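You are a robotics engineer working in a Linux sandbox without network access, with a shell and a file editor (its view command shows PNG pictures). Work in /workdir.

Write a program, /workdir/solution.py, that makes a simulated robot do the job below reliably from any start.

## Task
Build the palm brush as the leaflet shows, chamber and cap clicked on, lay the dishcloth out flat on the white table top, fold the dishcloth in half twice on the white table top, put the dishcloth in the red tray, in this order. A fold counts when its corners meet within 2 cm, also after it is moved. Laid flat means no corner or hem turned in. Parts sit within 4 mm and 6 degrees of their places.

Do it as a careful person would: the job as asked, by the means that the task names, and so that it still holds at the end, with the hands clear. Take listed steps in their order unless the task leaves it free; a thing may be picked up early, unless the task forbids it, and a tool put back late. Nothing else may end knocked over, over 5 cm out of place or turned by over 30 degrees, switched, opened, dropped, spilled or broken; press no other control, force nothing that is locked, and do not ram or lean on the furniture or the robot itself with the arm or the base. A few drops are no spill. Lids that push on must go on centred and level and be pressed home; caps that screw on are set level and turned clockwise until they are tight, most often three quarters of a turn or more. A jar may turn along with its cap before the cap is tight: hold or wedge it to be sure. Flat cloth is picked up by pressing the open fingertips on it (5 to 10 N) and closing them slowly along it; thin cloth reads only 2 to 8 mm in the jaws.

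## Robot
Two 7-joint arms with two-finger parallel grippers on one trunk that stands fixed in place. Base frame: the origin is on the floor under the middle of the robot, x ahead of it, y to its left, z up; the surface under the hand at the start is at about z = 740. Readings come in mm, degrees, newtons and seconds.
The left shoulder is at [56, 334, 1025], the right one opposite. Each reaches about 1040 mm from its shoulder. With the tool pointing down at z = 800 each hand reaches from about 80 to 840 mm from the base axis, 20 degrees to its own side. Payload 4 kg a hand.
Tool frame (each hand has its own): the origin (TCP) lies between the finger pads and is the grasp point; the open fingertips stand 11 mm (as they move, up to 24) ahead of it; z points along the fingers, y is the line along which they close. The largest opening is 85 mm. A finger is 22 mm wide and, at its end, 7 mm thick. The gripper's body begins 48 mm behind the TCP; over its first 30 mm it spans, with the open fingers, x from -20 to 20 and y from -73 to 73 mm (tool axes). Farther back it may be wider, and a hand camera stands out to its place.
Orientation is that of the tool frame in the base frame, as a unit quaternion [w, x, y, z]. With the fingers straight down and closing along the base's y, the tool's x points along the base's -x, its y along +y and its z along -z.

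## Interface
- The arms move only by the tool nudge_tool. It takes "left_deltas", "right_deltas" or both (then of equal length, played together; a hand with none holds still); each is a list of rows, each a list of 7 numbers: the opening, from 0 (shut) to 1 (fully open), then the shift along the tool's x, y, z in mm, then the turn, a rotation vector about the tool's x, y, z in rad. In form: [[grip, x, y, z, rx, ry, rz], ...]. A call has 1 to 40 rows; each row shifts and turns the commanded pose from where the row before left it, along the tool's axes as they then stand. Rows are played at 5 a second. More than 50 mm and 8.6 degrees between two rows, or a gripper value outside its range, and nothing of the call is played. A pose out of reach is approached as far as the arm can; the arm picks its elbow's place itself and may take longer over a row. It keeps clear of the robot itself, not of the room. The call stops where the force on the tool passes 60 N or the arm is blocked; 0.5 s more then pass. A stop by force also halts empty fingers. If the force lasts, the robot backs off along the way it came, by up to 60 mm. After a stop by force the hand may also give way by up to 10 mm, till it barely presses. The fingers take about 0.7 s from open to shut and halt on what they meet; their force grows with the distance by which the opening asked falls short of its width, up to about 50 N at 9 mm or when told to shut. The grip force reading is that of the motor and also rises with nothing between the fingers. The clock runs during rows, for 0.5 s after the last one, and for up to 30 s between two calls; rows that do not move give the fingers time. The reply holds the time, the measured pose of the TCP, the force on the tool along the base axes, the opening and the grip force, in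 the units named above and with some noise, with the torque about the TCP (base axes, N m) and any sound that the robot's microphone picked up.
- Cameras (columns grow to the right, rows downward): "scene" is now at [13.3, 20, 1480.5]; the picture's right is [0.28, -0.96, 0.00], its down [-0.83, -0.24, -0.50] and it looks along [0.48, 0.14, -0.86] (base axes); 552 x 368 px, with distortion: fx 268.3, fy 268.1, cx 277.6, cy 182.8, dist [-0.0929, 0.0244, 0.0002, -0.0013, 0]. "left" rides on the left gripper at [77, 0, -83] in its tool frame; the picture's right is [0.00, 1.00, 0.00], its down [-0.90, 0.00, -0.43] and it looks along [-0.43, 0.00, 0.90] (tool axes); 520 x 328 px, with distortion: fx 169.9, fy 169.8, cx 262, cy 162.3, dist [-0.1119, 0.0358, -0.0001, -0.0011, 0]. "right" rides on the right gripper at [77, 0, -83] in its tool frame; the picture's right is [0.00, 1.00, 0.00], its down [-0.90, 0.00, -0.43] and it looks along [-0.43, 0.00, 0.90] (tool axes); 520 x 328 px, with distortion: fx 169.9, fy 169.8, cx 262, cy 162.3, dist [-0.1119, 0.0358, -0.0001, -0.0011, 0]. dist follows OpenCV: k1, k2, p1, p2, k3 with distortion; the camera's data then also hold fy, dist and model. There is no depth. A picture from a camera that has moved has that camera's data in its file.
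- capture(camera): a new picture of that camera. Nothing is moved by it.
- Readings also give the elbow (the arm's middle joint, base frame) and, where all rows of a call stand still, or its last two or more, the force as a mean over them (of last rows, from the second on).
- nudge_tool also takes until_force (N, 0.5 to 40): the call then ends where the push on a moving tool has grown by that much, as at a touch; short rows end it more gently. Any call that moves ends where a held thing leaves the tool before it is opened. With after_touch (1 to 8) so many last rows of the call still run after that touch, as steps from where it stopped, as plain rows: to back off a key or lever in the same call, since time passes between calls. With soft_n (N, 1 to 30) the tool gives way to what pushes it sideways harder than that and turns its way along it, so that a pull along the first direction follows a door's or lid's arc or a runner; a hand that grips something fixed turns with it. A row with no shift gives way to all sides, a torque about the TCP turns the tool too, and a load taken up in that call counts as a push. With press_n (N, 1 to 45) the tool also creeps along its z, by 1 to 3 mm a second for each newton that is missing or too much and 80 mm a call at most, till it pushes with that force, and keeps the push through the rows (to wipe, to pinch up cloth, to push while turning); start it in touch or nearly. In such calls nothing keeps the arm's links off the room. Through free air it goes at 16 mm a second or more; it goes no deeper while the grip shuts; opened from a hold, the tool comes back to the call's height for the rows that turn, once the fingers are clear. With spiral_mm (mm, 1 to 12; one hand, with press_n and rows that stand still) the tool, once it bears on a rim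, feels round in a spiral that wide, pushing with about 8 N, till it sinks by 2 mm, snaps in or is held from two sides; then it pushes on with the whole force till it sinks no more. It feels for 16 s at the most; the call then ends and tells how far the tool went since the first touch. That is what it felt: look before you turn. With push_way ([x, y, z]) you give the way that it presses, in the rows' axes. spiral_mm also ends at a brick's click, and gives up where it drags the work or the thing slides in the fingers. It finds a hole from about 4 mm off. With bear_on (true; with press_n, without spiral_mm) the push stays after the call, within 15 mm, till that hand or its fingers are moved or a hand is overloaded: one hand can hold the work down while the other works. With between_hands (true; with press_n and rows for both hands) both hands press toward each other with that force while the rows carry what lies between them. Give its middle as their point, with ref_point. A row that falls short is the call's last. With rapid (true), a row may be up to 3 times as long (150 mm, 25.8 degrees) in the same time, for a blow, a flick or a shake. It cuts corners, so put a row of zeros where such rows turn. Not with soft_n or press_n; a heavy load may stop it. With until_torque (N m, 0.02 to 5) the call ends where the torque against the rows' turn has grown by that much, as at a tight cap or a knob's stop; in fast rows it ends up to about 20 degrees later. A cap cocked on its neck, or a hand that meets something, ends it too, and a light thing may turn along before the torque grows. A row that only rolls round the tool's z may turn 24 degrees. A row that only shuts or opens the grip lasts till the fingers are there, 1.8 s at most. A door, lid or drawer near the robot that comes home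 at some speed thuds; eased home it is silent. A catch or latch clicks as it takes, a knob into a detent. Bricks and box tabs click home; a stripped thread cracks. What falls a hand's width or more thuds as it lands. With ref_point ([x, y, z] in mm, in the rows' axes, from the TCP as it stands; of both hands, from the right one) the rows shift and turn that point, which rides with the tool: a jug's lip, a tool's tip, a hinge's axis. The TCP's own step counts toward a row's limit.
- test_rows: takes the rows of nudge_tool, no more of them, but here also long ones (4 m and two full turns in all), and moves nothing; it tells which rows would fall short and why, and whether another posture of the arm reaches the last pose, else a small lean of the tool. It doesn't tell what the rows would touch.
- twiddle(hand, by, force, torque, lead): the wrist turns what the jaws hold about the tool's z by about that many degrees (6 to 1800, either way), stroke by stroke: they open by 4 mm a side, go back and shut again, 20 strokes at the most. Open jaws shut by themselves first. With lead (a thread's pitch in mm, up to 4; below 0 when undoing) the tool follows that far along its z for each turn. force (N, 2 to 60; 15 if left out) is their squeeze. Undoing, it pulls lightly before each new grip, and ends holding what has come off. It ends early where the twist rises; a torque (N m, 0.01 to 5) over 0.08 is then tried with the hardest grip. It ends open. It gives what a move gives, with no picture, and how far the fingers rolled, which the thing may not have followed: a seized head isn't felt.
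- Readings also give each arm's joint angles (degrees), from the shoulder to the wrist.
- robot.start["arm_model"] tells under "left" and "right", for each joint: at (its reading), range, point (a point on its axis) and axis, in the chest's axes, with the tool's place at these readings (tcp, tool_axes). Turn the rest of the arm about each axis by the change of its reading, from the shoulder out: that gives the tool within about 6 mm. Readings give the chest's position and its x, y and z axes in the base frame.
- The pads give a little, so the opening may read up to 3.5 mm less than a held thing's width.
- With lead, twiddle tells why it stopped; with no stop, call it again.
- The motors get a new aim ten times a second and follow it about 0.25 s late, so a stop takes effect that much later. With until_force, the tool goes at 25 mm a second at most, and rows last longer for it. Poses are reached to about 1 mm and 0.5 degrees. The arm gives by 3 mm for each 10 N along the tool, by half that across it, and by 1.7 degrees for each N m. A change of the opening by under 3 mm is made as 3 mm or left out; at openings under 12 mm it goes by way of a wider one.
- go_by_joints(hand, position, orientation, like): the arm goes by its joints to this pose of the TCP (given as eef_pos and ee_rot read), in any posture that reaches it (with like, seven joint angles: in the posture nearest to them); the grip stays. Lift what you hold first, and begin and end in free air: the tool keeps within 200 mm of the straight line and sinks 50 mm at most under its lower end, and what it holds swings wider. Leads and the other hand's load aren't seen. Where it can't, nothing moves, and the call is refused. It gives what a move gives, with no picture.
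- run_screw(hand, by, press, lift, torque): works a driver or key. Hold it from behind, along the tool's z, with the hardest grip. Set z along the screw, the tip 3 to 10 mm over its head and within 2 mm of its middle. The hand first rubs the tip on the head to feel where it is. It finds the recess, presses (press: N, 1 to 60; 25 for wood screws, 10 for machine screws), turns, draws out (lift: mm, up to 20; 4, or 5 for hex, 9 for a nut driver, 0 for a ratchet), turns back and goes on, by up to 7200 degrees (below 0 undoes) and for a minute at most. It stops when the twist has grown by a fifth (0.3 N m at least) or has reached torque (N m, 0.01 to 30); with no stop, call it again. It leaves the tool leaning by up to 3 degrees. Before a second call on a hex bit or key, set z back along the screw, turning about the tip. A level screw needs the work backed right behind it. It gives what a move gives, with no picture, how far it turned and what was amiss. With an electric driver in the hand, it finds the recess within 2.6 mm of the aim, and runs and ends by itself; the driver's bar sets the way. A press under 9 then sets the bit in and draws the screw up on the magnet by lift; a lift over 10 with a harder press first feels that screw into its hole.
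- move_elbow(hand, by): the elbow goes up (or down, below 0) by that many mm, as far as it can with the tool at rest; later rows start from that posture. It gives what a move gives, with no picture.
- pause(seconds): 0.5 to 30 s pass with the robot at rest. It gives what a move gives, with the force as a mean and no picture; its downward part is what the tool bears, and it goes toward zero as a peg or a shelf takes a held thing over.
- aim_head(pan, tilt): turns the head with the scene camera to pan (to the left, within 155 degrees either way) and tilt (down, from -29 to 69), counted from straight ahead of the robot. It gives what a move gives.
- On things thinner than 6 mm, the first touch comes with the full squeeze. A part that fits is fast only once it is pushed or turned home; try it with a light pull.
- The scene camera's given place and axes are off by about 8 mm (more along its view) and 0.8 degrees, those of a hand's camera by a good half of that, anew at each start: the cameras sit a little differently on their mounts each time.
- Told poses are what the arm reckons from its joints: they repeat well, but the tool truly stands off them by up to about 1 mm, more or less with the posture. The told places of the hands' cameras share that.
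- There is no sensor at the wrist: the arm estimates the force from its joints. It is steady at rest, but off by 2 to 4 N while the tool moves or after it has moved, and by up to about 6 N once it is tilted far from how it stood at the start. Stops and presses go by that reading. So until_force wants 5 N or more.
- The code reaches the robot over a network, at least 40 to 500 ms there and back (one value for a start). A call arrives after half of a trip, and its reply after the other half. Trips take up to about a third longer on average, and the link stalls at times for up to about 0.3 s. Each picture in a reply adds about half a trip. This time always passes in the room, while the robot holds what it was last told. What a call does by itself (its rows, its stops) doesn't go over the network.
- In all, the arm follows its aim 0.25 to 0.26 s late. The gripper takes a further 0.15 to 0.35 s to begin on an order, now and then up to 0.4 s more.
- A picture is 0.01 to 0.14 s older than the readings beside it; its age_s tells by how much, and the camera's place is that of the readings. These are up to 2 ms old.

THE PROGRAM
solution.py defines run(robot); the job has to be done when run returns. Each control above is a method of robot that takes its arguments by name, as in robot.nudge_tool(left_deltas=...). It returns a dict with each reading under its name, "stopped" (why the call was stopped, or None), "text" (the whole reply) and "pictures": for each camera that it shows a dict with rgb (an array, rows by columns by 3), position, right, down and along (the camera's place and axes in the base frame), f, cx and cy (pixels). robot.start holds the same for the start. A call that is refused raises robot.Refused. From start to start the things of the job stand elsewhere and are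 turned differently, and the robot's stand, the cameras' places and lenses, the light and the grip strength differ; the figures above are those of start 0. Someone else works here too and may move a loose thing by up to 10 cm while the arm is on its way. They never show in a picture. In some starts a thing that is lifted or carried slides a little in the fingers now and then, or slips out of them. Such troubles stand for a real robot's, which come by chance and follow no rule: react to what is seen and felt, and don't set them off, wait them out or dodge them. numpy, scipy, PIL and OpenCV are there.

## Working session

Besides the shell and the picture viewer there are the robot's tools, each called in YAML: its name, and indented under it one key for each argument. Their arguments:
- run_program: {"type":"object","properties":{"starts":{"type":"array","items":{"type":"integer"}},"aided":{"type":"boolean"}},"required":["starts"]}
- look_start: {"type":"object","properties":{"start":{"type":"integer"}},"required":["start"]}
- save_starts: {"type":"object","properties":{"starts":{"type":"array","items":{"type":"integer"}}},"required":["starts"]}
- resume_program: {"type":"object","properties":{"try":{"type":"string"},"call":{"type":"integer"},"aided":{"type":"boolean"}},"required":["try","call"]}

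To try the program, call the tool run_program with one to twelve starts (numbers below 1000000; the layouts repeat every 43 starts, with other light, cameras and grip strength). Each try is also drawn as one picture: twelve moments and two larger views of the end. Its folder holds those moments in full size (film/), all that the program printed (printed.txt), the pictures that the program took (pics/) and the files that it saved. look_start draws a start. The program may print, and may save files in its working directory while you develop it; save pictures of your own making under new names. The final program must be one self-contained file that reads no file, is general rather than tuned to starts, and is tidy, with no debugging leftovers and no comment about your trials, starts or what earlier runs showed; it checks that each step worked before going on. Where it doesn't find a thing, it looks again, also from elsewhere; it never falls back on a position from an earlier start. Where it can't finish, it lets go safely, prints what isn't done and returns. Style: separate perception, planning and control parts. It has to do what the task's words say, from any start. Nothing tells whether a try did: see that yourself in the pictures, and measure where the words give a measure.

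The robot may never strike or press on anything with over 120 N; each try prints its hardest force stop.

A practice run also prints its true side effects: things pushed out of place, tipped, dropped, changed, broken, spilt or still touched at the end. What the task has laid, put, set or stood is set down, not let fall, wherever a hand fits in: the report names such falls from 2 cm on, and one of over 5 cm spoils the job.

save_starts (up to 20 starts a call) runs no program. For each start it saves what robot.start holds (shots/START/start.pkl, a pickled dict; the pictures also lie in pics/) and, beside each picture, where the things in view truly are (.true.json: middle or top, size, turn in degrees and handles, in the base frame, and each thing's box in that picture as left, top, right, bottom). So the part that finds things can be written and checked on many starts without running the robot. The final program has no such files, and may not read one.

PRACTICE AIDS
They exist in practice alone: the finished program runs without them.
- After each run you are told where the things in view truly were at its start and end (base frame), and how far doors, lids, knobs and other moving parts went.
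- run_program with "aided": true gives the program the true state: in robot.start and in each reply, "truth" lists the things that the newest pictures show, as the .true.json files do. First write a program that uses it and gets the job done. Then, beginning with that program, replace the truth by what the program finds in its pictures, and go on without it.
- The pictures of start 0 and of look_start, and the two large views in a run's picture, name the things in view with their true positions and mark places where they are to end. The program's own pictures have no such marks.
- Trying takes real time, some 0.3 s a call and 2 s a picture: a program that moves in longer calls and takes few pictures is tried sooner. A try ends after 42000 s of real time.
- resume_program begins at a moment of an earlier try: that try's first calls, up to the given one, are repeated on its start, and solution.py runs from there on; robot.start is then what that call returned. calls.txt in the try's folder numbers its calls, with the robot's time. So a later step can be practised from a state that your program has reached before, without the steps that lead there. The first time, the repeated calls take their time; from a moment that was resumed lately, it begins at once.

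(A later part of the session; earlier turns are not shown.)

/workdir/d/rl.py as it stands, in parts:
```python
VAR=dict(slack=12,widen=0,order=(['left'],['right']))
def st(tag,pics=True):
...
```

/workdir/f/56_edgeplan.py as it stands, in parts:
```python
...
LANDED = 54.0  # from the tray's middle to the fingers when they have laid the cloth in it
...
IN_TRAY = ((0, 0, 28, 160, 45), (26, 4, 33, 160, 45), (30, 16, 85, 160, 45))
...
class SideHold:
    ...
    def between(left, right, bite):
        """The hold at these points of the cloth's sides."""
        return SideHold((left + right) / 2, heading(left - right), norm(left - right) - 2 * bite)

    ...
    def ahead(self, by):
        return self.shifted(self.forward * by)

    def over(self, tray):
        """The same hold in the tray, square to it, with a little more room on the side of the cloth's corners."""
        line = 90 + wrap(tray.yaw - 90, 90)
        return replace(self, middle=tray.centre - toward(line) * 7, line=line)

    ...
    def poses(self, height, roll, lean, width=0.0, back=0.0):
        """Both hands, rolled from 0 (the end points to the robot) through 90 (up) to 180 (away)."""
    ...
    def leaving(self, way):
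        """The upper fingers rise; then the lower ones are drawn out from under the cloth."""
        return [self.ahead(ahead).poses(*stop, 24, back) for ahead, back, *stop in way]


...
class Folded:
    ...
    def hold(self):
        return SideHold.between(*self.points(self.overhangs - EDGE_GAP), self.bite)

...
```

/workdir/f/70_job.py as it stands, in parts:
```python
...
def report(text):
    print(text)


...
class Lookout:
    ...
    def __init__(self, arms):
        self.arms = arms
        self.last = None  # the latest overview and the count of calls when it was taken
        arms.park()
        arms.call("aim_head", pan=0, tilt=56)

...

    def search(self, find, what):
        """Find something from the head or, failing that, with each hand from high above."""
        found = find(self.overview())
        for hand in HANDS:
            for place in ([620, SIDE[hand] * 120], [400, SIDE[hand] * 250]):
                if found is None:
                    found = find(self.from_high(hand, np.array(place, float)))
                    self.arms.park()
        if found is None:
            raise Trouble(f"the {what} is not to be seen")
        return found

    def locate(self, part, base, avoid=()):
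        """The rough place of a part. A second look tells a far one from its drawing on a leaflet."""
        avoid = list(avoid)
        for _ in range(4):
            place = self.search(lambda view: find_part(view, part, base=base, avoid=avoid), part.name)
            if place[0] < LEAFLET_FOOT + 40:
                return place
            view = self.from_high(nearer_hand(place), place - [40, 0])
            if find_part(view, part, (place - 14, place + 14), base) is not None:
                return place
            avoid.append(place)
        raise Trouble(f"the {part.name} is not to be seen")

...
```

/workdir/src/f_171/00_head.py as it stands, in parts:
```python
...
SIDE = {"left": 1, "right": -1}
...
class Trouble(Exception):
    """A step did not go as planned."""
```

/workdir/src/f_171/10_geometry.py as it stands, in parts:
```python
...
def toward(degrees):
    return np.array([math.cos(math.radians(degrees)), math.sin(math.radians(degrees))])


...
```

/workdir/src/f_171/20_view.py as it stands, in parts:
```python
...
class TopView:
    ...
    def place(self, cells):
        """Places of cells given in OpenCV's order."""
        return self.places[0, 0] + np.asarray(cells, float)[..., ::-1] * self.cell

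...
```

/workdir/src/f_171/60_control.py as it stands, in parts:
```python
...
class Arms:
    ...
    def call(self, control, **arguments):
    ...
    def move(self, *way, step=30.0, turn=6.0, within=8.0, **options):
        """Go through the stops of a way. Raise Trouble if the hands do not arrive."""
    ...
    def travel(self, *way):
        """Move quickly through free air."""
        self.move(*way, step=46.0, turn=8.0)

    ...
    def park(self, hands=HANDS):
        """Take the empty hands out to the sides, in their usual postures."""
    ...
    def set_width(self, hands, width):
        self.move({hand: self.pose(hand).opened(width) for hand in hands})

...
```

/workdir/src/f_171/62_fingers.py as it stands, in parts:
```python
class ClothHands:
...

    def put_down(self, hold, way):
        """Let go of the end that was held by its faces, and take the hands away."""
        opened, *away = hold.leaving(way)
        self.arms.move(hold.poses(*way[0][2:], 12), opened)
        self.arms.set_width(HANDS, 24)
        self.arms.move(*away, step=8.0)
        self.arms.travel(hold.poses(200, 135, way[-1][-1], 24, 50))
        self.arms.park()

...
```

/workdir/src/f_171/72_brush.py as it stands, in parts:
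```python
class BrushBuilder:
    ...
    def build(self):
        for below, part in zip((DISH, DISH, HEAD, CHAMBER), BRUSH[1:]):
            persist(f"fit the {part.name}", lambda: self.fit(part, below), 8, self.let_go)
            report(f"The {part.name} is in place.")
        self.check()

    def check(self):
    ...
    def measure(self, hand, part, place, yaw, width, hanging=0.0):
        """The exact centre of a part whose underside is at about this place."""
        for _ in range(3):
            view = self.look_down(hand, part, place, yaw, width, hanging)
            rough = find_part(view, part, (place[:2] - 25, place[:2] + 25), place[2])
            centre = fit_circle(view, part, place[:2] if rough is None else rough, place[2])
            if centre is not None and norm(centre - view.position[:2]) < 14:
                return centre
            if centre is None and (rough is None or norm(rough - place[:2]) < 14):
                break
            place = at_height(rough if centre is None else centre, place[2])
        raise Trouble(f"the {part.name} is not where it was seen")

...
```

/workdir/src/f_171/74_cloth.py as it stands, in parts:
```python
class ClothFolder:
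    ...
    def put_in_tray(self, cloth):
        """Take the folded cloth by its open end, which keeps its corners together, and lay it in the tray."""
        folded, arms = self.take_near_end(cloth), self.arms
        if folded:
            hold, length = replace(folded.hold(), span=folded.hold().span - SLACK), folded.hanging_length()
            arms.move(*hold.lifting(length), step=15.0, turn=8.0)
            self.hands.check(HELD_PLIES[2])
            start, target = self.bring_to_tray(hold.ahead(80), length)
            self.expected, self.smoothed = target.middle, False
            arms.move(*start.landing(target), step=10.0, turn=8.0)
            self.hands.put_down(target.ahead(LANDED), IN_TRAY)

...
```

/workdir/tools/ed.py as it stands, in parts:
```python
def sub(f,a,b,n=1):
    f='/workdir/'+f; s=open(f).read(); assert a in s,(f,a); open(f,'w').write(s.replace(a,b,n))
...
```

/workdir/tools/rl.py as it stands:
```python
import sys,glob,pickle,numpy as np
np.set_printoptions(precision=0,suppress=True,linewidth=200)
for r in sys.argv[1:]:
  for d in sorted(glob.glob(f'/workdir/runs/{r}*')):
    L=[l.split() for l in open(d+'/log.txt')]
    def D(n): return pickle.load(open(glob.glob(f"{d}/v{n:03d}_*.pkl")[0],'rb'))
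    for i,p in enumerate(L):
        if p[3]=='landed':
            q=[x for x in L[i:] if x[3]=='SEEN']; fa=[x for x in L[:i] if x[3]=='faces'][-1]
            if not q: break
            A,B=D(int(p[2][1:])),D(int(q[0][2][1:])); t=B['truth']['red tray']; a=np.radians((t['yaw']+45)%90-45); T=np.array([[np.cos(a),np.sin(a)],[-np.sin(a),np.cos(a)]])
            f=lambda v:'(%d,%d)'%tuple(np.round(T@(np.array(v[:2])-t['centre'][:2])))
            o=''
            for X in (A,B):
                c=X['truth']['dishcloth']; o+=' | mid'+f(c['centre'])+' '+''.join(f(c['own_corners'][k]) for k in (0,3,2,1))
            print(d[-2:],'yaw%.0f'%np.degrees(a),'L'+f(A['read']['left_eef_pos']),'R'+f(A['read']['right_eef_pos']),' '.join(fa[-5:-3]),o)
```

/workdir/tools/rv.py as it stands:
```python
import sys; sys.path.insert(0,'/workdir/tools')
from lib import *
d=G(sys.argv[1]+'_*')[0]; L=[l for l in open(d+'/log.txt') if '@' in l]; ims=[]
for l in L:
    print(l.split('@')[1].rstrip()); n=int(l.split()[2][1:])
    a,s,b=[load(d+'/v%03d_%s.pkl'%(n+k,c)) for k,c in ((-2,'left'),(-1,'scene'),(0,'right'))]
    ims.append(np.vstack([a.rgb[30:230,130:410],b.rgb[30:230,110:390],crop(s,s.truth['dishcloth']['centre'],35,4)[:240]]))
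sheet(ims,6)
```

resume_program:
  try: "171_start1060"
  call: 275
  aided: true

```text
start 1060: the program ran to its end; ended at 577 s after 55 calls; force stops 0; side effects: none; picture: runs/173_start1060/film.png
truly, at the start (base frame, mm): drip dish middle [637.0, -67.0, 756.0], turned 14.0 degrees; drain grid middle [523.0, 165.0, 748.0], turned 19.0 degrees; bristle head middle [608.0, 277.0, 758.0], turned -106.0 degrees; soap chamber middle [610.0, 161.0, 759.0], turned -139.0 degrees; push cap middle [601.0, 68.0, 750.0], turned 54.0 degrees; dishcloth middle [580.0, -323.0, 759.0], its own corners [[555.0, -284.0, 741.0], [541.0, -373.0, 741.0], [669.0, -435.0, 742.0], [643.0, -210.0, 741.0]], 33% lying open; white table top top [610.0, 150.0, 740.0], turned 90.0 degrees; set tray top [337.0, 40.0, 744.0], turned -95.0 degrees; sandal soap middle [455.0, 315.0, 749.0], turned -81.0 degrees; rose soap middle [370.0, 315.0, 749.0], turned -95.0 degrees; red tray middle [337.0, 40.0, 754.0], turned -95.0 degrees; sampler box right back ear middle [511.0, 414.0, 741.0], turned to 0.0 degrees (shut 90.0, open 0.0); sampler box right side middle [422.0, 414.0, 741.0], turned to -0.0 degrees (shut 90.0, open 0.0); sampler box right lid wing middle [598.0, 425.0, 741.0], turned to 0.0 degrees (shut 90.0, open 0.0); sampler box right front ear middle [332.0, 414.0, 741.0], turned to -0.0 degrees (shut 90.0, open 0.0); brush leaflet middle [850.0, -30.0, 873.0], turned -91.0 degrees
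truly, at the end (base frame, mm): drip dish middle [637.0, -67.0, 756.0], turned 14.0 degrees; bristle head middle [638.0, -68.0, 782.0], turned -136.0 degrees; soap chamber middle [638.0, -68.0, 812.0], turned -157.0 degrees; push cap middle [638.0, -68.0, 835.0], turned 42.0 degrees; dishcloth middle [322.0, 48.0, 748.0], its own corners [[392.0, 115.0, 749.0], [397.0, 111.0, 745.0], [397.0, 110.0, 747.0], [394.0, 115.0, 747.0]], 26% lying open; white table top top [610.0, 150.0, 740.0], turned 90.0 degrees; set tray top [337.0, 40.0, 744.0], turned -95.0 degrees; red tray middle [337.0, 40.0, 754.0], turned -95.0 degrees; rose soap middle [370.0, 315.0, 749.0], turned -95.0 degrees; sandal soap middle [455.0, 315.0, 749.0], turned -81.0 degrees; sampler box right side middle [422.0, 414.0, 741.0], turned to -0.0 degrees (shut 90.0, open 0.0); sampler box right front ear middle [332.0, 414.0, 741.0], turned to -0.0 degrees (shut 90.0, open 0.0); sampler box right back ear middle [511.0, 414.0, 741.0], turned to 0.0 degrees (shut 90.0, open 0.0); sampler box right lid wing middle [598.0, 425.0, 741.0], turned to 0.0 degrees (shut 90.0, open 0.0); sampler box middle [422.0, 520.0, 741.0], turned -90.0 degrees; sampler box front wall middle [333.0, 520.0, 741.0], turned to -0.0 degrees (shut 90.0, open 0.0)
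truly, parts that move: sampler box right back ear turns from 90 (shut) to 0 (open) degrees: 0 at the start, 0 to 0 on the way, 0 at the end; sampler box right side turns from 90 (shut) to 0 (open) degrees: -0 at the start, -0 to -0 on the way, -0 at the end; sampler box right lid wing turns from 90 (shut) to 0 (open) degrees: 0 at the start, 0 to 0 on the way, 0 at the end; sampler box right front ear turns from 90 (shut) to 0 (open) degrees: -0 at the start, -0 to -0 on the way, -0 at the end; sampler box front wall turns from 90 (shut) to 0 (open) degrees: -0 at the start, -0 to -0 on the way, -0 at the end; sampler box wall top turns from 90 (shut) to 0 (open) degrees: -0 at the start, -0 to -0 on the way, -0 at the end; sampler box inner wall turns from 90 (shut) to 0 (open) degrees: -0 at the start, -0 to -0 on the way, -0 at the end; sampler box back wall turns from 90 (shut) to 0 (open) degrees: -0 at the start, -0 to -0 on the way, -0 at the end
```

```bash
cd /workdir && python tools/rv.py 173
```

```text
 landed S9 (57,55,43) (52,61,45) (55,58,42) (51,62,43) mid [-3. -2.] top 45
 opened left S8 (53,52,48) (50,55,47) (54,50,45) (49,55,42) mid [-3. -5.] top 48
 away left S7 (61,68,9) (63,68,7) (67,64,7) (67,65,5) mid [-2. -4.] top 37
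 opened right S7 (61,68,9) (63,69,7) (67,64,7) (67,65,5) mid [-2. -4.] top 41
 away right S8 (61,69,9) (63,69,7) (67,64,7) (67,65,5) mid [-2. -5.] top 22
 gone S8 (61,69,9) (63,69,7) (67,64,7) (67,65,5) mid [-2. -5.] top 22
```

View /workdir/v/a.png

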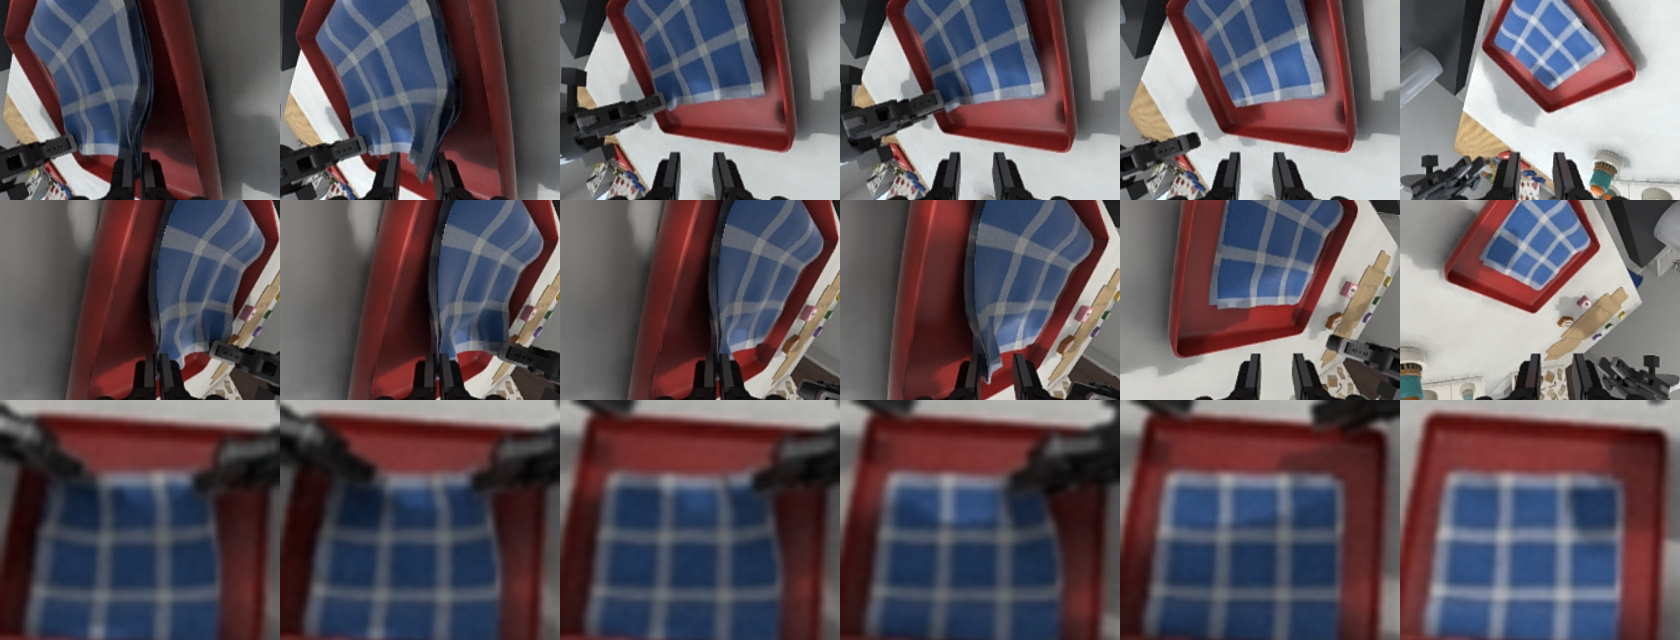

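```bash
cd /workdir && sed -i "s/order=(\['left'\],\['right'\])/order=(['right'],['left'])/" d/rl.py && head -1 d/rl.py && ./mk cloth full stat rl
```

```text
VAR=dict(slack=12,widen=0,order=(['right'],['left']))
```

resume_program:
  try: "171_start1060"
  call: 275
  aided: true

```text
start 1060: the program ran to its end; ended at 578 s after 55 calls; force stops 0; side effects: none; picture: runs/174_start1060/film.png
truly, at the start (base frame, mm): drip dish middle [637.0, -67.0, 756.0], turned 14.0 degrees; drain grid middle [523.0, 165.0, 748.0], turned 19.0 degrees; bristle head middle [608.0, 277.0, 758.0], turned -106.0 degrees; soap chamber middle [610.0, 161.0, 759.0], turned -139.0 degrees; push cap middle [601.0, 68.0, 750.0], turned 54.0 degrees; dishcloth middle [580.0, -323.0, 759.0], its own corners [[555.0, -284.0, 741.0], [541.0, -373.0, 741.0], [669.0, -435.0, 742.0], [643.0, -210.0, 741.0]], 33% lying open; white table top top [610.0, 150.0, 740.0], turned 90.0 degrees; set tray top [337.0, 40.0, 744.0], turned -95.0 degrees; sandal soap middle [455.0, 315.0, 749.0], turned -81.0 degrees; rose soap middle [370.0, 315.0, 749.0], turned -95.0 degrees; red tray middle [337.0, 40.0, 754.0], turned -95.0 degrees; sampler box right back ear middle [511.0, 414.0, 741.0], turned to 0.0 degrees (shut 90.0, open 0.0); sampler box right side middle [422.0, 414.0, 741.0], turned to -0.0 degrees (shut 90.0, open 0.0); sampler box right lid wing middle [598.0, 425.0, 741.0], turned to 0.0 degrees (shut 90.0, open 0.0); sampler box right front ear middle [332.0, 414.0, 741.0], turned to -0.0 degrees (shut 90.0, open 0.0); brush leaflet middle [850.0, -30.0, 873.0], turned -91.0 degrees
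truly, at the end (base frame, mm): drip dish middle [637.0, -67.0, 756.0], turned 14.0 degrees; bristle head middle [638.0, -68.0, 782.0], turned -136.0 degrees; soap chamber middle [638.0, -68.0, 812.0], turned -157.0 degrees; push cap middle [638.0, -68.0, 835.0], turned 42.0 degrees; dishcloth middle [322.0, 56.0, 748.0], its own corners [[390.0, 124.0, 750.0], [391.0, 126.0, 745.0], [391.0, 125.0, 747.0], [392.0, 128.0, 748.0]], 27% lying open; white table top top [610.0, 150.0, 740.0], turned 90.0 degrees; set tray top [337.0, 40.0, 744.0], turned -95.0 degrees; red tray middle [337.0, 40.0, 754.0], turned -95.0 degrees; rose soap middle [370.0, 315.0, 749.0], turned -95.0 degrees; sandal soap middle [455.0, 315.0, 749.0], turned -81.0 degrees; sampler box right side middle [422.0, 414.0, 741.0], turned to -0.0 degrees (shut 90.0, open 0.0); sampler box right front ear middle [332.0, 414.0, 741.0], turned to -0.0 degrees (shut 90.0, open 0.0); sampler box right back ear middle [511.0, 414.0, 741.0], turned to 0.0 degrees (shut 90.0, open 0.0); sampler box right lid wing middle [598.0, 425.0, 741.0], turned to 0.0 degrees (shut 90.0, open 0.0); sampler box middle [422.0, 520.0, 741.0], turned -90.0 degrees; sampler box front wall middle [333.0, 520.0, 741.0], turned to -0.0 degrees (shut 90.0, open 0.0)
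truly, parts that move: sampler box right back ear turns from 90 (shut) to 0 (open) degrees: 0 at the start, 0 to 0 on the way, 0 at the end; sampler box right side turns from 90 (shut) to 0 (open) degrees: -0 at the start, -0 to -0 on the way, -0 at the end; sampler box right lid wing turns from 90 (shut) to 0 (open) degrees: 0 at the start, 0 to 0 on the way, 0 at the end; sampler box right front ear turns from 90 (shut) to 0 (open) degrees: -0 at the start, -0 to -0 on the way, -0 at the end; sampler box front wall turns from 90 (shut) to 0 (open) degrees: -0 at the start, -0 to -0 on the way, -0 at the end; sampler box wall top turns from 90 (shut) to 0 (open) degrees: -0 at the start, -0 to -0 on the way, -0 at the end; sampler box inner wall turns from 90 (shut) to 0 (open) degrees: -0 at the start, -0 to -0 on the way, -0 at the end
```

```bash
cd /workdir && python tools/rv.py 174
```

```text
 landed S9 (55,59,46) (48,65,47) (52,61,44) (48,65,46) mid [-4.  0.] top 47
 opened right S10 (56,60,45) (48,66,47) (52,62,44) (49,67,45) mid [-3.  3.] top 47
 away right S10 (56,60,45) (48,66,47) (52,62,44) (49,67,45) mid [-3.  2.] top 47
 opened left S8 (46,62,52) (44,66,51) (46,61,48) (43,64,45) mid [-3.  2.] top 52
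 away left S5 (59,77,10) (61,81,8) (60,78,7) (60,79,5) mid [-2.  3.] top 24
 gone S5 (59,77,10) (61,81,8) (60,78,7) (60,79,5) mid [-2.  3.] top 24
```

View /workdir/v/a.png

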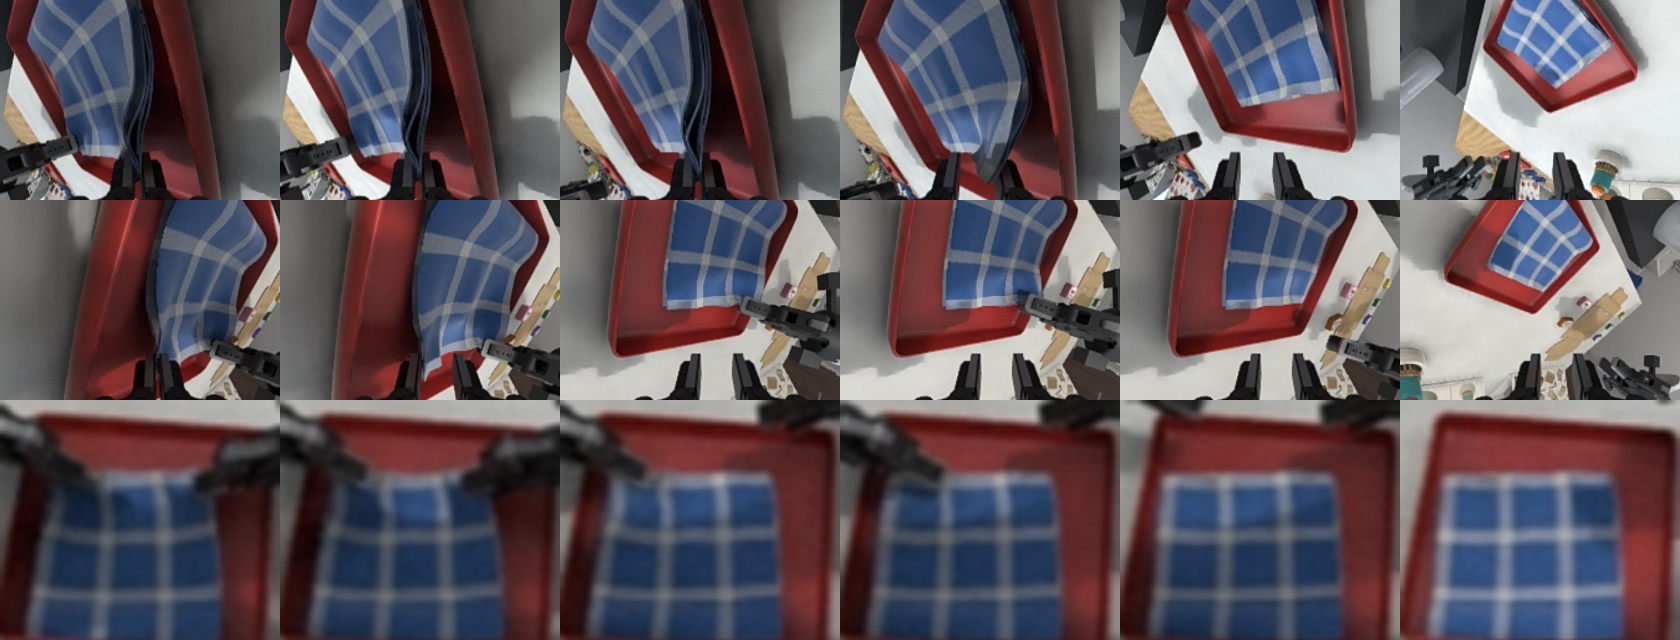

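```bash
cd /workdir && grep -n "ALL_LAYERS\|ONE_LAYER\|DOG_EAR" f/*.py | head; grep -n "def plan_smoothing" -A22 f/54_clothplan.py; grep -n "class Smoothing" -B1 -A16 f/54_clothplan.py; cat d/stat.py d/tl.py d/full.py
```

```text
f/54_clothplan.py:96:ONE_LAYER = Smoothing(36, 50, 6, 0, 0)
f/54_clothplan.py:97:DOG_EAR = Smoothing(54, 66, 0, -1.5, 0)
f/54_clothplan.py:98:ALL_LAYERS = Smoothing(42, 40, 0, -2.5, 10)
f/74_cloth.py:170:            self.smooth_corners(self.survey().frame(90), NEAR if hold.way > 0 else FAR, DOG_EAR)
f/74_cloth.py:176:            self.smooth_corners(cloth.frame(90), corners, ONE_LAYER)
f/74_cloth.py:272:        self.smooth_corners(cloth.frame(90), {"left": FAR["left"]}, ALL_LAYERS)
215:def plan_smoothing(hand, corner, outward, stroke, bench):
216-    """The closed hand just inside a corner, from where it can open out over the tip; None if there is no room."""
217-    def merit(pose):
218-        opening = [pose.shifted(at_height(outward * (width / 2 + stroke.pull), -8)).spread(width)
219-                   for width in np.linspace(0, stroke.length, 6)]
220-        gap = min(12.0, *(bench.clearance({hand: stop}) for stop in opening))
221-        return gap - 0.01 * abs(wrist_turn(hand, pose.tcp, pose.yaw) - 170)
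222-    poses = closing_along(hand, corner - outward * stroke.inset, outward, 0.0, stroke.roll)
223-    best = max((pose.raised(stroke.height) for pose in poses), key=merit, default=None)
224-    return best if best and merit(best) > 2 else None
225-
226-
227-def plan_squaring(frame, bench):
228-    """The stops that stretch the flat cloth's shorter diagonal; None if it lies square enough.
229-
230-    The halves of a cloth that lies askew would be shifted along each other when it is folded.
231-    """
232-    excess = norm(frame.corners[0] - frame.corners[2]) - norm(frame.corners[1] - frame.corners[3]) + 4
233-    ends = frame.corners[[1, 3] if excess > 0 else [2, 0]]
234-    outward = np.outer([1, -1], unit(ends[0] - ends[1]))
235-    starts, stretch = ends - outward * 50, min(9 + 0.7 * abs(excess), 24)
236-    return plan_presses(starts, starts + outward * stretch / 2, bench) if abs(excess) > 4 else None
237-
85-@dataclass(frozen=True)
86:class Smoothing:
87-    """A stroke of one opening finger out over a corner, while the other finger pins the cloth."""
88-
89-    inset: float  # from the corner to where it starts
90-    length: float
91-    pull: float  # how far the pinning finger follows
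92-    roll: float  # below 0, the stroking finger only skims the cloth
93-    height: float  # of the cloth above the table
94-
95-
96-ONE_LAYER = Smoothing(36, 50, 6, 0, 0)
97-DOG_EAR = Smoothing(54, 66, 0, -1.5, 0)
98-ALL_LAYERS = Smoothing(42, 40, 0, -2.5, 10)
99-
100-
101-@dataclass(frozen=True)
102-class Stroke:
def offs():
    c=cc(); o=np.argsort(c[:,2]); t=DEV['F'].bench.tray; T=np.eye(2)
    d=(c[o]-c[o[0]])[:,:2]@T.T
    sp=np.linalg.norm(c[:,None]-c,axis=-1).max()
    return f"SPREAD {sp:.0f} "+' '.join(f"c{k}({e[0]:.0f},{e[1]:.0f},z{z-740:.0f})" for k,e,z in zip(o,d[:,:2],c[o,2]))
_gaps=gaps
def gaps():
    g=_gaps()
    return offs() if g.startswith('SPREAD') else g
_lk=Cloth.likeness
def _like(a,b): r=_lk(a,b); DEV['like']=r; return r
Cloth.likeness=_like
def widths():
    A=DEV['arms']; return ' '.join(f"w{A.width(h)} f{A.squeeze(h):.0f}" for h in HANDS)+f" like {DEV.pop('like',0):.2f}"
_ch=ClothHands.carry
def _carry(s,*a): log('  held '+widths()); _ch(s,*a)
ClothHands.carry=_carry
_tf=ClothHands.take_by_faces
def _take(s,hold,th):
    c0=DEV['c0']=cc(); far=int(np.argmax(c0[:,0]))
    try: return _tf(s,hold,th)
    finally:
        s.arms.look('right'); log(f"  faces {widths()} over {DEV['over']} pulled {(cc()[far]-c0[far])[:2].round()}")
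ClothHands.take_by_faces=_take
_sl=Folded.slide
def _slide(s,lane):
    r=_sl(s,lane); DEV['over']=s.overhangs.round()
    if r: log(f"  slide {(r[1]-r[0]).round().astype(int).tolist()} over {DEV['over']}")
    return r
Folded.slide=_slide
_pu=Arms.push_until_snap
def _push(s,h):
    n=s.calls; k=s.snaps; _pu(s,h); log(f"  push calls {s.calls-n} snap {s.snaps-k}")
Arms.push_until_snap=_push
_mt=ClothFolder.measure_table
def _m(s):
    t=_mt(s); tb=TRUTH['white table top']['top']; log(f"  table err {t.front-tb[0]+400:.1f} {t.right-tb[1]+695:.1f}"); return t
ClothFolder.measure_table=_m
_ut=ClothFolder.update_tray
def _u(s):
    f=find_tray
    def g(*v):
        t=f(*v); T=TRUTH['red tray']
        log(f"  tray n{len(v)} "+(f"err {(t.centre-T['centre'][:2]).round()} {wrap(t.yaw-T['yaw'],90):.0f}" if t else 'none')); return t
    globals()['find_tray']=g
    try: return _ut(s)
    finally: globals()['find_tray']=f
ClothFolder.update_tray=_u

_ps=plan_squaring
def plan_squaring(f,b):
    k=f.corners; c=cc(); log(f"  diag seen {norm(k[0]-k[2])-norm(k[1]-k[3]):.0f} true {norm(c[0]-c[2])-norm(c[1]-c[3]):.0f}"); return _ps(f,b)

_sa=Cloth.shift_at
def _shift(s,p,v):
    r=_sa(s,p,v); far=int(np.argmax(cc()[:,0])); log(f"  shift seen {r} true {(cc()[far]-DEV['c0'][far])[:2].round()}"); return r
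Cloth.shift_at=_shift


_pl=Arms._play
def _play(s,steps,**o):
    now={h:s.pose(h) for h in HANDS}; g=min(gap_between({**now,**k}) for k in steps)
    if g<10:
        import traceback; log(f"  GAP {g:.0f} "+'>'.join(f.name for f in traceback.extract_stack()[-6:-2]))
    return _pl(s,steps,**o)
Arms._play=_play
def tray_state(tag,both=False):
    A=DEV['arms']
    if both: A.look('left')
    A.look('right'); t=DEV['F'].bench.tray; a=wrap(t.yaw-90,90); T=np.array([toward(a),toward(a+90)]); c=cc(); p=(c[:,:2]-t.centre)@T.T
    log(f"  {tag} S{np.linalg.norm(c[:,None]-c,axis=-1).max():.0f} "+' '.join(f"{k}({p[k,0]:.0f},{p[k,1]:.0f},{c[k,2]-740:.0f})" for k in (0,3,2,1))+f" w{A.width('left')} {A.width('right')}")
_pd=ClothHands.put_down
def _put(s,hold,way):
    if way is IN_TRAY: tray_state('landed',True)
    _pd(s,hold,way)
ClothHands.put_down=_put
_run=run
_ph=plan_hanging
def _near(p): c=cc()[:,:2]; d=np.linalg.norm(c-p,axis=1); return f"c{d.argmin()} d{d.min():.0f}"
def plan_hanging(corners,*a):
    r=_ph(corners,*a)
    if r: log('   take '+' '.join(f"{_near(k.place)} {'shal' if k.even else 'deep'}" for k in corners)+f' way {a[0]}')
    return r
_pp=plan_presses
def plan_presses(starts,ends,b):
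    r=_pp(starts,ends,b)
    if DEV['F'].folds==0: log('   draw '+' '.join(f"{_near(k)} {(e-k).astype(int)}" for k,e in zip(starts,ends))+f' {bool(r)}')
    return r
_w=ClothFolder.work
def _work(s):
    DEV['F']=s; T=[TRUTH[p.name] for p in BRUSH]
    log('BRUSH '+str([(round(float(np.hypot(*(np.array(t['centre'][:2])-T[0]['centre'][:2]))),1),round(t['centre'][2]),round(t.get('tilt',0))) for t in T]))
    pickle.dump({'table':vars(s.bench.table),'tray':vars(s.bench.tray),'brush':np.array(T[0]['centre'][:2]),'err':s.arms.mount_error},open('bench.pkl','wb'))
    _w(s)
ClothFolder.work=_work
def run(robot):
    try: _run(Spy(robot))
    except Done: log('stopped')
def resumed(robot,src):
    """a ClothFolder for a resumed try"""
    d=pickle.load(open(f'/workdir/runs/{src}_start{startno()}/bench.pkl','rb'))
    A=Arms(Spy(robot)); A.mount_error=d['err']
    L=Lookout.__new__(Lookout); L.arms=A; L.last=None
    A.look('left')
    L.search=lambda *a: Tray(**{k:v for k,v in d['tray'].items() if k in Tray.__dataclass_fields__})
    m=ClothFolder.measure_table; ClothFolder.measure_table=lambda s: Table(**d['table'])
    F=ClothFolder(A,L,d['brush']); del L.search; ClothFolder.measure_table=m
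    F.expected=np.array(TRUTH['dishcloth']['centre'][:2]); DEV['F']=F
    return F
```

```bash
cd /workdir && cat f/60_control.py f/00_head.py; cat tools/ed.py
```

```text
# ======================================================================================
# Control
# ======================================================================================

class Arms:
    """Moves the two hands along straight lines and keeps the latest readings."""

    def __init__(self, robot):
        self.robot = robot
        self.reading = dict(robot.start)
        self.asked_width = {hand: min(self.width(hand), FULL_OPEN) for hand in HANDS}
        self.mount_error = {camera: np.zeros(6) for camera in (*HANDS, "scene")}
        self.calls = self.snaps = 0

    def call(self, control, **arguments):
        try:
            reply = getattr(self.robot, control)(**arguments)
        except self.robot.Refused as refusal:
            raise Trouble(f"the robot refused: {refusal}") from refusal
        self.reading.update(reply)
        self.calls += 1
        self.snaps += sum(line.startswith("heard") and ("snap" in line or "click" in line)
                          for line in reply["text"].splitlines())
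        return reply

    # Readings

    def width(self, hand):
        return self.reading[hand + "_grip_width"]

    def squeeze(self, hand):
        return self.reading[hand + "_grasp_force"]

    def force(self, hand):
        return np.array(self.reading[hand + "_wrist_force"], float)

    def joints(self, hand):
        return np.array(self.reading[hand + "_joint angles"], float)

    def pose(self, hand):
        axes = tool_axes(self.reading, hand)
        lean = unit(-axes[:2, 2]) * math.degrees(math.acos(min(1.0, -axes[2, 2])))
        upright = turning([*left_of(lean), 0]).T @ axes
        tcp, yaw = np.array(self.reading[hand + "_eef_pos"], float), heading(upright[:2, 1]) - 90
        missing = 180 - self.joints(hand)[[4, 6]].sum() - wrist_turn(hand, tcp, yaw)
        return Pose(tcp, yaw + SIDE[hand] * 360 * round(missing / 360), lean, self.asked_width[hand])

    def look(self, camera):
        reply = self.call("capture", camera=camera)
        tool = None if camera == "scene" else self.pose(camera).opened(self.width(camera))
        return View(reply["pictures"][camera], self.mount_error[camera], tool)

    # Moves

    @staticmethod
    def _row(before, after):
        shift = before.axes.T @ (after.tcp - before.tcp)
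        turn = Rotation.from_matrix(before.axes.T @ after.axes).as_rotvec()
        return [float(x) for x in (np.clip(after.width / FULL_OPEN, 0, 1), *shift, *turn)]

    def _steps(self, way, step, turn):
        """Cut a way, a list of {hand: pose}, into the poses of single rows."""
        now = {hand: self.pose(hand) for hand in HANDS if any(hand in stop for stop in way)}
        steps = [now]
        for stop in way:
            goal = {**now, **stop}
            count = 1
            for hand in now:
                a, b = now[hand], goal[hand]
                angle = math.hypot(b.yaw - a.yaw, norm(b.lean - a.lean))
                count = max(count, math.ceil(norm(b.tcp - a.tcp) / step), math.ceil(angle / turn))
            steps += [{hand: now[hand].blend(goal[hand], (i + 1) / count) for hand in now}
                      for i in range(count)]
            now = goal
        return steps

    def _rows(self, steps):
        return {hand + "_deltas": [self._row(a[hand], b[hand]) for a, b in zip(steps, steps[1:])]
                for hand in steps[0]}

    def _play(self, steps, **options):
        """Play the steps; return the reason if they were cut short."""
        now = {hand: self.pose(hand) for hand in HANDS}
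        if min(gap_between({**now, **stop}) for stop in steps) < min(gap_between(now), 0) - 8:
            return "the hands would meet"
        for first in range(0, len(steps) - 1, 40):
            part = steps[first:first + 41]
            self.call("nudge_tool", **self._rows(part), **options)
            self.asked_width.update({hand: pose.width for hand, pose in part[-1].items()})
            if self.reading["stopped"]:
                return self.reading["stopped"]
            if "out of reach" in self.reading["text"]:
                return "out of reach"
        return None

    def _distance(self, hand, pose):
        """How far the hand is from a pose; a degree counts like a millimetre."""
        turn = Rotation.from_matrix(tool_axes(self.reading, hand).T @ pose.axes).magnitude()
        return norm(pose.tcp - self.reading[hand + "_eef_pos"]) + math.degrees(turn)

    def move(self, *way, step=30.0, turn=6.0, within=8.0, **options):
        """Go through the stops of a way. Raise Trouble if the hands do not arrive."""
        steps = self._steps(way, step, turn)
        reason = self._play(steps, **options)
        for _ in range(3):
            if reason and "left the tool" in reason:
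                gaps = [sum(self._distance(hand, pose) + abs(pose.width - self.width(hand))
                            for hand, pose in stop.items()) for stop in steps[:-1]]
                steps = self._steps(steps[int(np.argmin(gaps)) + 1:], step, turn)
                reason = self._play(steps, **options)
        if reason and any(self._distance(hand, pose) > within for hand, pose in steps[-1].items()):
            raise Trouble(f"a move ended early ({reason})")

    def travel(self, *way):
        """Move quickly through free air."""
        self.move(*way, step=46.0, turn=8.0)

    def settle(self, goal, step=15.0):
        """Move, then take out what error is left."""
        self.move(goal, step=step)
        if any(norm(self.pose(hand).tcp - pose.tcp) > 0.6 for hand, pose in goal.items()):
            self.move(goal)

    def fly(self, goal, over=CRUISE_Z):
        """Go up until the fingertips are at height over, across, and down to the goal.

        Hands that would come close on the way go across farther apart.
        """
        def high(poses, apart=0):
            return {hand: reaching(hand, pose.tip_at(max(pose.tip[2], over)).shifted([0, SIDE[hand] * apart, 0]))
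                    for hand, pose in poses.items()}
        now = {hand: self.pose(hand) for hand in goal}
        way = [high(now), high(goal)]
        if len(goal) == 2 and min(map(gap_between, self._steps(way, 46.0, 16.0))) < 20:
            way[1:1] = high(now, 60), high(goal, 60)
        self.travel(*way, goal)

    def rise(self, hands, by):
        self.move({hand: reaching(hand, self.pose(hand).raised(by)) for hand in hands}, step=15.0)

    def park(self, hands=HANDS):
        """Take the empty hands out to the sides, in their usual postures."""
        def astray(hand):
            return self._distance(hand, parked(hand)) > 10
        goal = {hand: parked(hand) for hand in hands if astray(hand) and not self.wound(hand)}
        if goal:
            with suppress(Trouble):
                self.fly(goal)
        for hand in hands:
            if astray(hand) or self.wound(hand):
                self.unwind(hand, parked(hand))
        self.raise_elbows(30)

    def wound(self, hand):
        """Whether the wrist has passed over to its other bend, or the arm is much twisted."""
        _, _, upper_arm, _, forearm, wrist, _ = self.joints(hand)
        return wrist < 0 or abs(forearm) > 100 or abs(upper_arm) > 85

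    def unwind(self, hand, goal):
        """Go up, then by the joints to the goal, in the usual posture."""
        with suppress(Trouble):
            self.rise([hand], max(CRUISE_Z + 50 - self.pose(hand).tip[2], 0))
        joints = [-SIDE[hand] * heading(goal.tcp[:2] - SHOULDER[hand][:2]), 20, 0, 90, 0, 70,
                  180 - wrist_turn(hand, goal.tcp, goal.yaw)]
        x, y, z, w = Rotation.from_matrix(goal.axes).as_quat()
        self.call("go_by_joints", hand=hand, position=goal.tcp.tolist(), orientation=[w, x, y, z], like=joints)

    def elbow_swing(self, hand):
        """The angle by which the elbow has swung aside from above the line from shoulder to wrist."""
        line = unit(self.pose(hand).wrist - SHOULDER[hand])
        elbow, up = (unit(np.cross(line, way)) for way in (self.reading[hand + "_elbow"] - SHOULDER[hand], [0, 0, 1]))
        return math.degrees(math.acos(np.clip(elbow @ up, -1, 1)))

    def raise_elbows(self, beyond):
        for hand in HANDS:
            if self.elbow_swing(hand) > beyond:
                with suppress(Trouble):
                    self.call("move_elbow", hand=hand, by=300)

    # Fingers and forces

    def holds(self, hand):
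        return self.asked_width[hand] < self.width(hand) - 0.8 and self.squeeze(hand) > 5

    def set_width(self, hands, width):
        self.move({hand: self.pose(hand).opened(width) for hand in hands})

    def press(self, hands, force, widths, shifts=None):
        """Push along the fingers with this force while they go through these openings.

        With shifts, each hand slides that far over the table from the fourth row on.
        """
        rows = {}
        for hand in hands:
            step = self.pose(hand).axes.T @ at_height(shifts[hand], 0.0) / (len(widths) - 3) if shifts else np.zeros(3)
            rows[hand + "_deltas"] = [[float(width) / FULL_OPEN, *(step * (row >= 3)).tolist(), 0, 0, 0]
                                      for row, width in enumerate(widths)]
        self.call("nudge_tool", **rows, press_n=force)
        self.asked_width.update({hand: float(widths[-1]) for hand in hands})

    def press_along(self, way, force):
        """Push along the fingers with this force, then follow a way that starts where the hands are."""
        steps = [way[0]] * 7 + way
        self.call("nudge_tool", **self._rows(steps), press_n=force)

    def press_down(self, hand, force, rows, shift=(0, 0)):
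        """Push straight down, however the hand leans, while shifting it a little."""
        axes = self.pose(hand).axes
        step = axes.T @ at_height(shift, 0.0) / 3
        grip = self.asked_width[hand] / FULL_OPEN
        deltas = [[grip, *(step * (row < 3)).tolist(), 0, 0, 0] for row in range(rows)]
        self.call("nudge_tool", **{hand + "_deltas": deltas}, press_n=force, push_way=(-axes[2]).tolist())

    def push_until_snap(self, hand):
        """Push down harder and harder, making up for the arm's outward give, then ease off."""
        give = unit(self.pose(hand).tcp[:2] - SHOULDER[hand][:2]) * 0.13
        snaps, pushed = self.snaps, 0.0
        for force in (8, 18, 27, 36, 45):
            if self.snaps == snaps:
                self.press_down(hand, force, 7, -give * (force - pushed))
                pushed = force
        if self.snaps == snaps and not self.reading["stopped"]:
            self.move({hand: self.pose(hand).raised(-3)}, step=1.0)
        self.move({hand: self.pose(hand).shifted(at_height(give * pushed, 0.3 * pushed + 2))}, step=4.0)
"""Build the palm brush, lay the dishcloth flat, fold it twice and put it in the tray.

The file has five parts: geometry, perception (pictures to measurements), planning
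(measurements to poses), control (poses to robot calls) and the job that joins them.
Lengths are in mm, angles in degrees, forces in N; places are in the base frame.
"""
import itertools
import math
from contextlib import suppress
from dataclasses import dataclass, field, replace
from functools import cached_property

import cv2
import numpy as np
from scipy.ndimage import gaussian_filter1d
from scipy.optimize import least_squares
from scipy.spatial import cKDTree
from scipy.spatial.transform import Rotation

HANDS = ("left", "right")
OTHER = {"left": "right", "right": "left"}
SIDE = {"left": 1, "right": -1}
SHOULDER = {"left": np.array([60.0, 330.0, 1025.0]), "right": np.array([60.0, -330.0, 1025.0])}
WRIST_TO_TCP = 309.5
WRIST_RANGE = (264.0, 722.0)  # usable distances from shoulder to wrist
CAMERA_ON_TOOL = np.array([77.0, 0.0, -83.0])
FULL_OPEN = 85.0
CRUISE_Z = 890.0  # fingertips at this height pass over everything on the table
TABLE_Z = 740.0
WORK_AREA = ((260.0, -520.0), (840.0, 520.0))

TRAY_SIZE = (210.0, 200.0)
TRAY_RIM_Z = TABLE_Z + 28
CLOTH_SIDE = 296.0
ONE_PLY = 0.7  # the least that the jaws read on cloth
ALL_PLIES = {1: 1.4, 2: 2.9}  # and on all its layers, by the number of folds
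HELD_PLIES = {1: 1.2, 2: 2.5}  # likewise once they have been pressed for a while
STRIPE_PITCH = CLOTH_SIDE / 6
STRIPE_WIDTH = STRIPE_PITCH / 4
LEAFLET_FOOT = 700.0  # leaflets may stand anywhere beyond this x
LEAFLET_SLOPE = 0.5  # how far a leaflet leans back for each mm of its height


class Trouble(Exception):
    """A step did not go as planned."""
def sub(f,a,b,n=1):
    f='/workdir/'+f; s=open(f).read(); assert a in s,(f,a); open(f,'w').write(s.replace(a,b,n))
def between(f,a,b,new):
    """replace from the start of a up to (not including) b"""
    f='/workdir/'+f; s=open(f).read(); i=s.index(a); j=s.index(b,i+1) if b else len(s); open(f,'w').write(s[:i]+new+s[j:])
```

```bash
cd /workdir && python - <<'P'
import sys; sys.path.insert(0,'tools')
from ed import *
between('f/62_fingers.py','    def put_down(','        self.arms.travel(hold.poses(200','''    def put_down(self, hold, way, turns=(HANDS,)):
        """Let go of the end that was held by its faces, the hands of each turn together, and take them away."""
        for hands in turns:
            ajar, opened, *away = ({hand: stop[hand] for hand in hands} for stop in hold.leaving(way))
            self.arms.move(ajar, opened)
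            self.arms.set_width(hands, 24)
            self.arms.move(*away, step=8.0)
''')
sub('f/56_edgeplan.py',"        return [self.ahead(ahead).poses(*stop, 24, back) for ahead, back, *stop in way]",
"        ajar = self.poses(*way[0][2:], 12)\n        return [ajar] + [self.ahead(ahead).poses(*stop, 24, back) for ahead, back, *stop in way]")
sub('f/56_edgeplan.py',"tray.centre - toward(line) * 7","tray.centre - toward(line) * 10")
sub('f/74_cloth.py',"            self.hands.put_down(target.ahead(LANDED), IN_TRAY)",
"            self.hands.put_down(target.ahead(LANDED), IN_TRAY, turns=(['right'], ['left']))  # the corners last".replace("'",'"'))
sub('f/00_head.py',"import cached_property","import cached_property, partial")
between('f/70_job.py','    def search(','    def locate(','''    def search(self, find, what):
        """Find something from the head or with a hand from high above; the head comes last when it has misled."""
        sights = [partial(self.from_high, hand, np.array([x, SIDE[hand] * y]))
                  for hand in HANDS for x, y in ((620.0, 120.0), (400.0, 250.0))]
        sights.insert(len(sights) if self.letdowns % 4 >= 2 else 0, self.overview)
        for sight in sights:
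            found = find(sight())
            self.arms.park()
            if found is not None:
                return found
        raise Trouble(f"the {what} is not to be seen")

''')
sub('f/70_job.py',"        arms.park()\n        arms.call(\"aim_head\"","        self.letdowns = 0  # how often a thing has lately not been where it was seen\n        arms.park()\n        arms.call(\"aim_head\"")
sub('f/72_brush.py','''            report(f"The {part.name} is in place.")
''','''            report(f"The {part.name} is in place.")
            self.lookout.letdowns = 0
''')
sub('f/72_brush.py','''        raise Trouble(f"the {part.name} is not where it was seen")''','''        self.lookout.letdowns += 1
        raise Trouble(f"the {part.name} is not where it was seen")''')
P
cat d/common.py | head -80; cat d/brush.py; grep -n "def find_part" -A42 f/27_parts.py
```

```text
import pickle, os, re
np.set_printoptions(precision=1,suppress=True,linewidth=200)
def startno(): return int(re.findall(r'start(\d+)',os.getcwd())[-1])
def runno(): return int(re.findall(r'(\d+)_start\d+',os.getcwd())[-1])
TRUTH={}; DEV={}
def note_truth(r):
    t=r.get('truth')
    if t is None: return
    if isinstance(t,dict) and 'things' in t: t=t['things']
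    for x in t: TRUTH[x['name']]=x
class Spy:
    """dev wrapper: records truth and pictures"""
    def __init__(s,robot):
        s.r=robot; s.start=robot.start; s.Refused=robot.Refused; s.last=dict(robot.start); s.n=0; s.calls=0; note_truth(robot.start); DEV['spy']=s
    def __getattr__(s,k):
        f=getattr(s.r,k)
        def g(**kw):
            r=f(**kw); note_truth(r); s.calls+=1
            if k=='capture':
                c=kw['camera']; s.n+=1
                pic=dict(r['pictures'][c]); pic['rgb']=np.asarray(pic['rgb'],np.uint8)
                pickle.dump({'cam':c,'pic':pic,'truth':dict(TRUTH),'err':DEV['arms'].mount_error[c].copy(),'read':{a:b for a,b in s.last.items() if a not in('pictures','truth','arm_model')}},open(f'v{s.n:03d}_{c}.pkl','wb'))
            elif k!='test_rows':
                j=lambda:[round(x) for x in s.last[kw['hand']+'_joint angles']]
                if k in('go_by_joints','move_elbow'): a=j()
                s.last.update(r)
                if k in('go_by_joints','move_elbow'): log(f"  by joints {k[0]} {kw['hand'][0]} {a}>{j()}".replace(', ',','))
                x=[x[:150] for x in r['text'].split('\n') if 'reach' in x or 'meet' in x or ('stopped' in x) or 'heard' in x]
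                if x and k!='move_elbow': log('  ! '+str(x))
            return r
        return g
def log(text):
    s=DEV['spy']; line=f"{s.last['time']:.0f} c{s.calls} v{s.n} {text}"
    with open('log.txt','a') as f: f.write(line+'\n')
def report(text): log(text)
_init=Arms.__init__
def _i(s,r): DEV['arms']=s; _init(s,r)
Arms.__init__=_i
def tr(n): t=TRUTH.get(n); return t and (t['centre'],t['tilt'])
_m=BrushBuilder.measure
def _measure(s,hand,part,*a,**k):
    c=_m(s,hand,part,*a,**k); p=s.arms.pose(hand); t=TRUTH.get(part.name)
    log(f"    {hand} {part.name} err {c-t['centre'][:2] if t else c} fit {np.array(fit_circle.info)} lean {norm(p.lean):.0f}"); return c
BrushBuilder.measure=_measure
_p=BrushBuilder.pick
def _pick(s,hand,part,take):
    log(f"    pick lean {norm(take.lean):.0f} turn {wrist_turn(hand,take.tcp,take.yaw):.0f} clear {Obstacles(s.columns,take.tip[:2]).clearance(take):.0f}"); _p(s,hand,part,take)
BrushBuilder.pick=_pick
def run(robot):
    robot=Spy(robot); A=Arms(robot); L=Lookout(A)
    for h in HANDS: persist('calibrate',lambda:L.calibrate(h),3,A.park)
    log(str(A.mount_error))
    try: BrushBuilder(A,L).build()
    except Trouble as t: log(f'FAILED {t}')
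    L.overview(); log(str([tr(p.name) for p in BRUSH]))
62:def find_part(view, part, area=WORK_AREA, base=TABLE_Z, avoid=()):
63-    """The rough place of a part within an area, or None. Places in avoid are passed over."""
64-    low, high = np.array(area[0], float), np.array(area[1], float)
65-    height = part.height if part is DISH else 0.6 * part.height
66-    top = TopView(view, base + height, low - 60, high + 60, 2.5)
67-    scores = part_scores(top, part) * ((top.places >= low) & (top.places <= high)).all(axis=-1)
68-    for place in avoid:
69-        scores[np.linalg.norm(top.places - place, axis=-1) < 35] = 0
70-    nearer_first = scores - 0.003 * np.maximum(top.places[..., 0] - LEAFLET_FOOT, 0) * (high[0] - low[0] > 200)
71-    best = np.unravel_index(np.where(scores > 0.45, nearer_first, -1).argmax(), scores.shape)
72-    return top.places[best] if scores[best] > 0.45 else None
73-
74-
75-def fit_circle(view, part, rough, base=TABLE_Z):
76-    """The centre of a part seen from straight above, or None if its edge does not fit."""
77-    image, z = part.outline_image(view), base + part.edge_height
78-    outward = np.array([toward(angle) for angle in range(0, 360, 5)])
79-    centre, radius = np.asarray(rough, float), part.edge_diameter / 2 + 1
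80-    for reach in (6.0, 4.0, 3.0):
81-        pixels, contrast = find_edges(view, image, at_height(centre + outward * radius, z),
82-                                      at_height(outward, 0.0), reach)
83-        good = contrast > 0.25 * np.percentile(contrast, 70)
84-        if good.sum() < 40:
85-            return None
86-        points = view.on_plane(pixels[good], z)
87-        fit = least_squares(lambda c: np.linalg.norm(points - c[:2], axis=1) - c[2], [*centre, radius],
88-                            loss="cauchy", f_scale=0.5)
89-        centre, radius = fit.x[:2], fit.x[2]
90-    if abs(radius - part.edge_diameter / 2) > 3.5 or np.percentile(np.abs(fit.fun), 70) > 1.0:
91-        return None
92-    return centre
93-
94-
95-@dataclass(frozen=True)
96-class Fallen:
97-    """A part that lies on its side (tilt 90), with its axis at this heading, or upside down (tilt 180)."""
98-
99-    middle: np.ndarray
100-    tilt: float
101-    axis: float = None
102-
103-
104-def find_fallen(view, part, rough, inverted):
```

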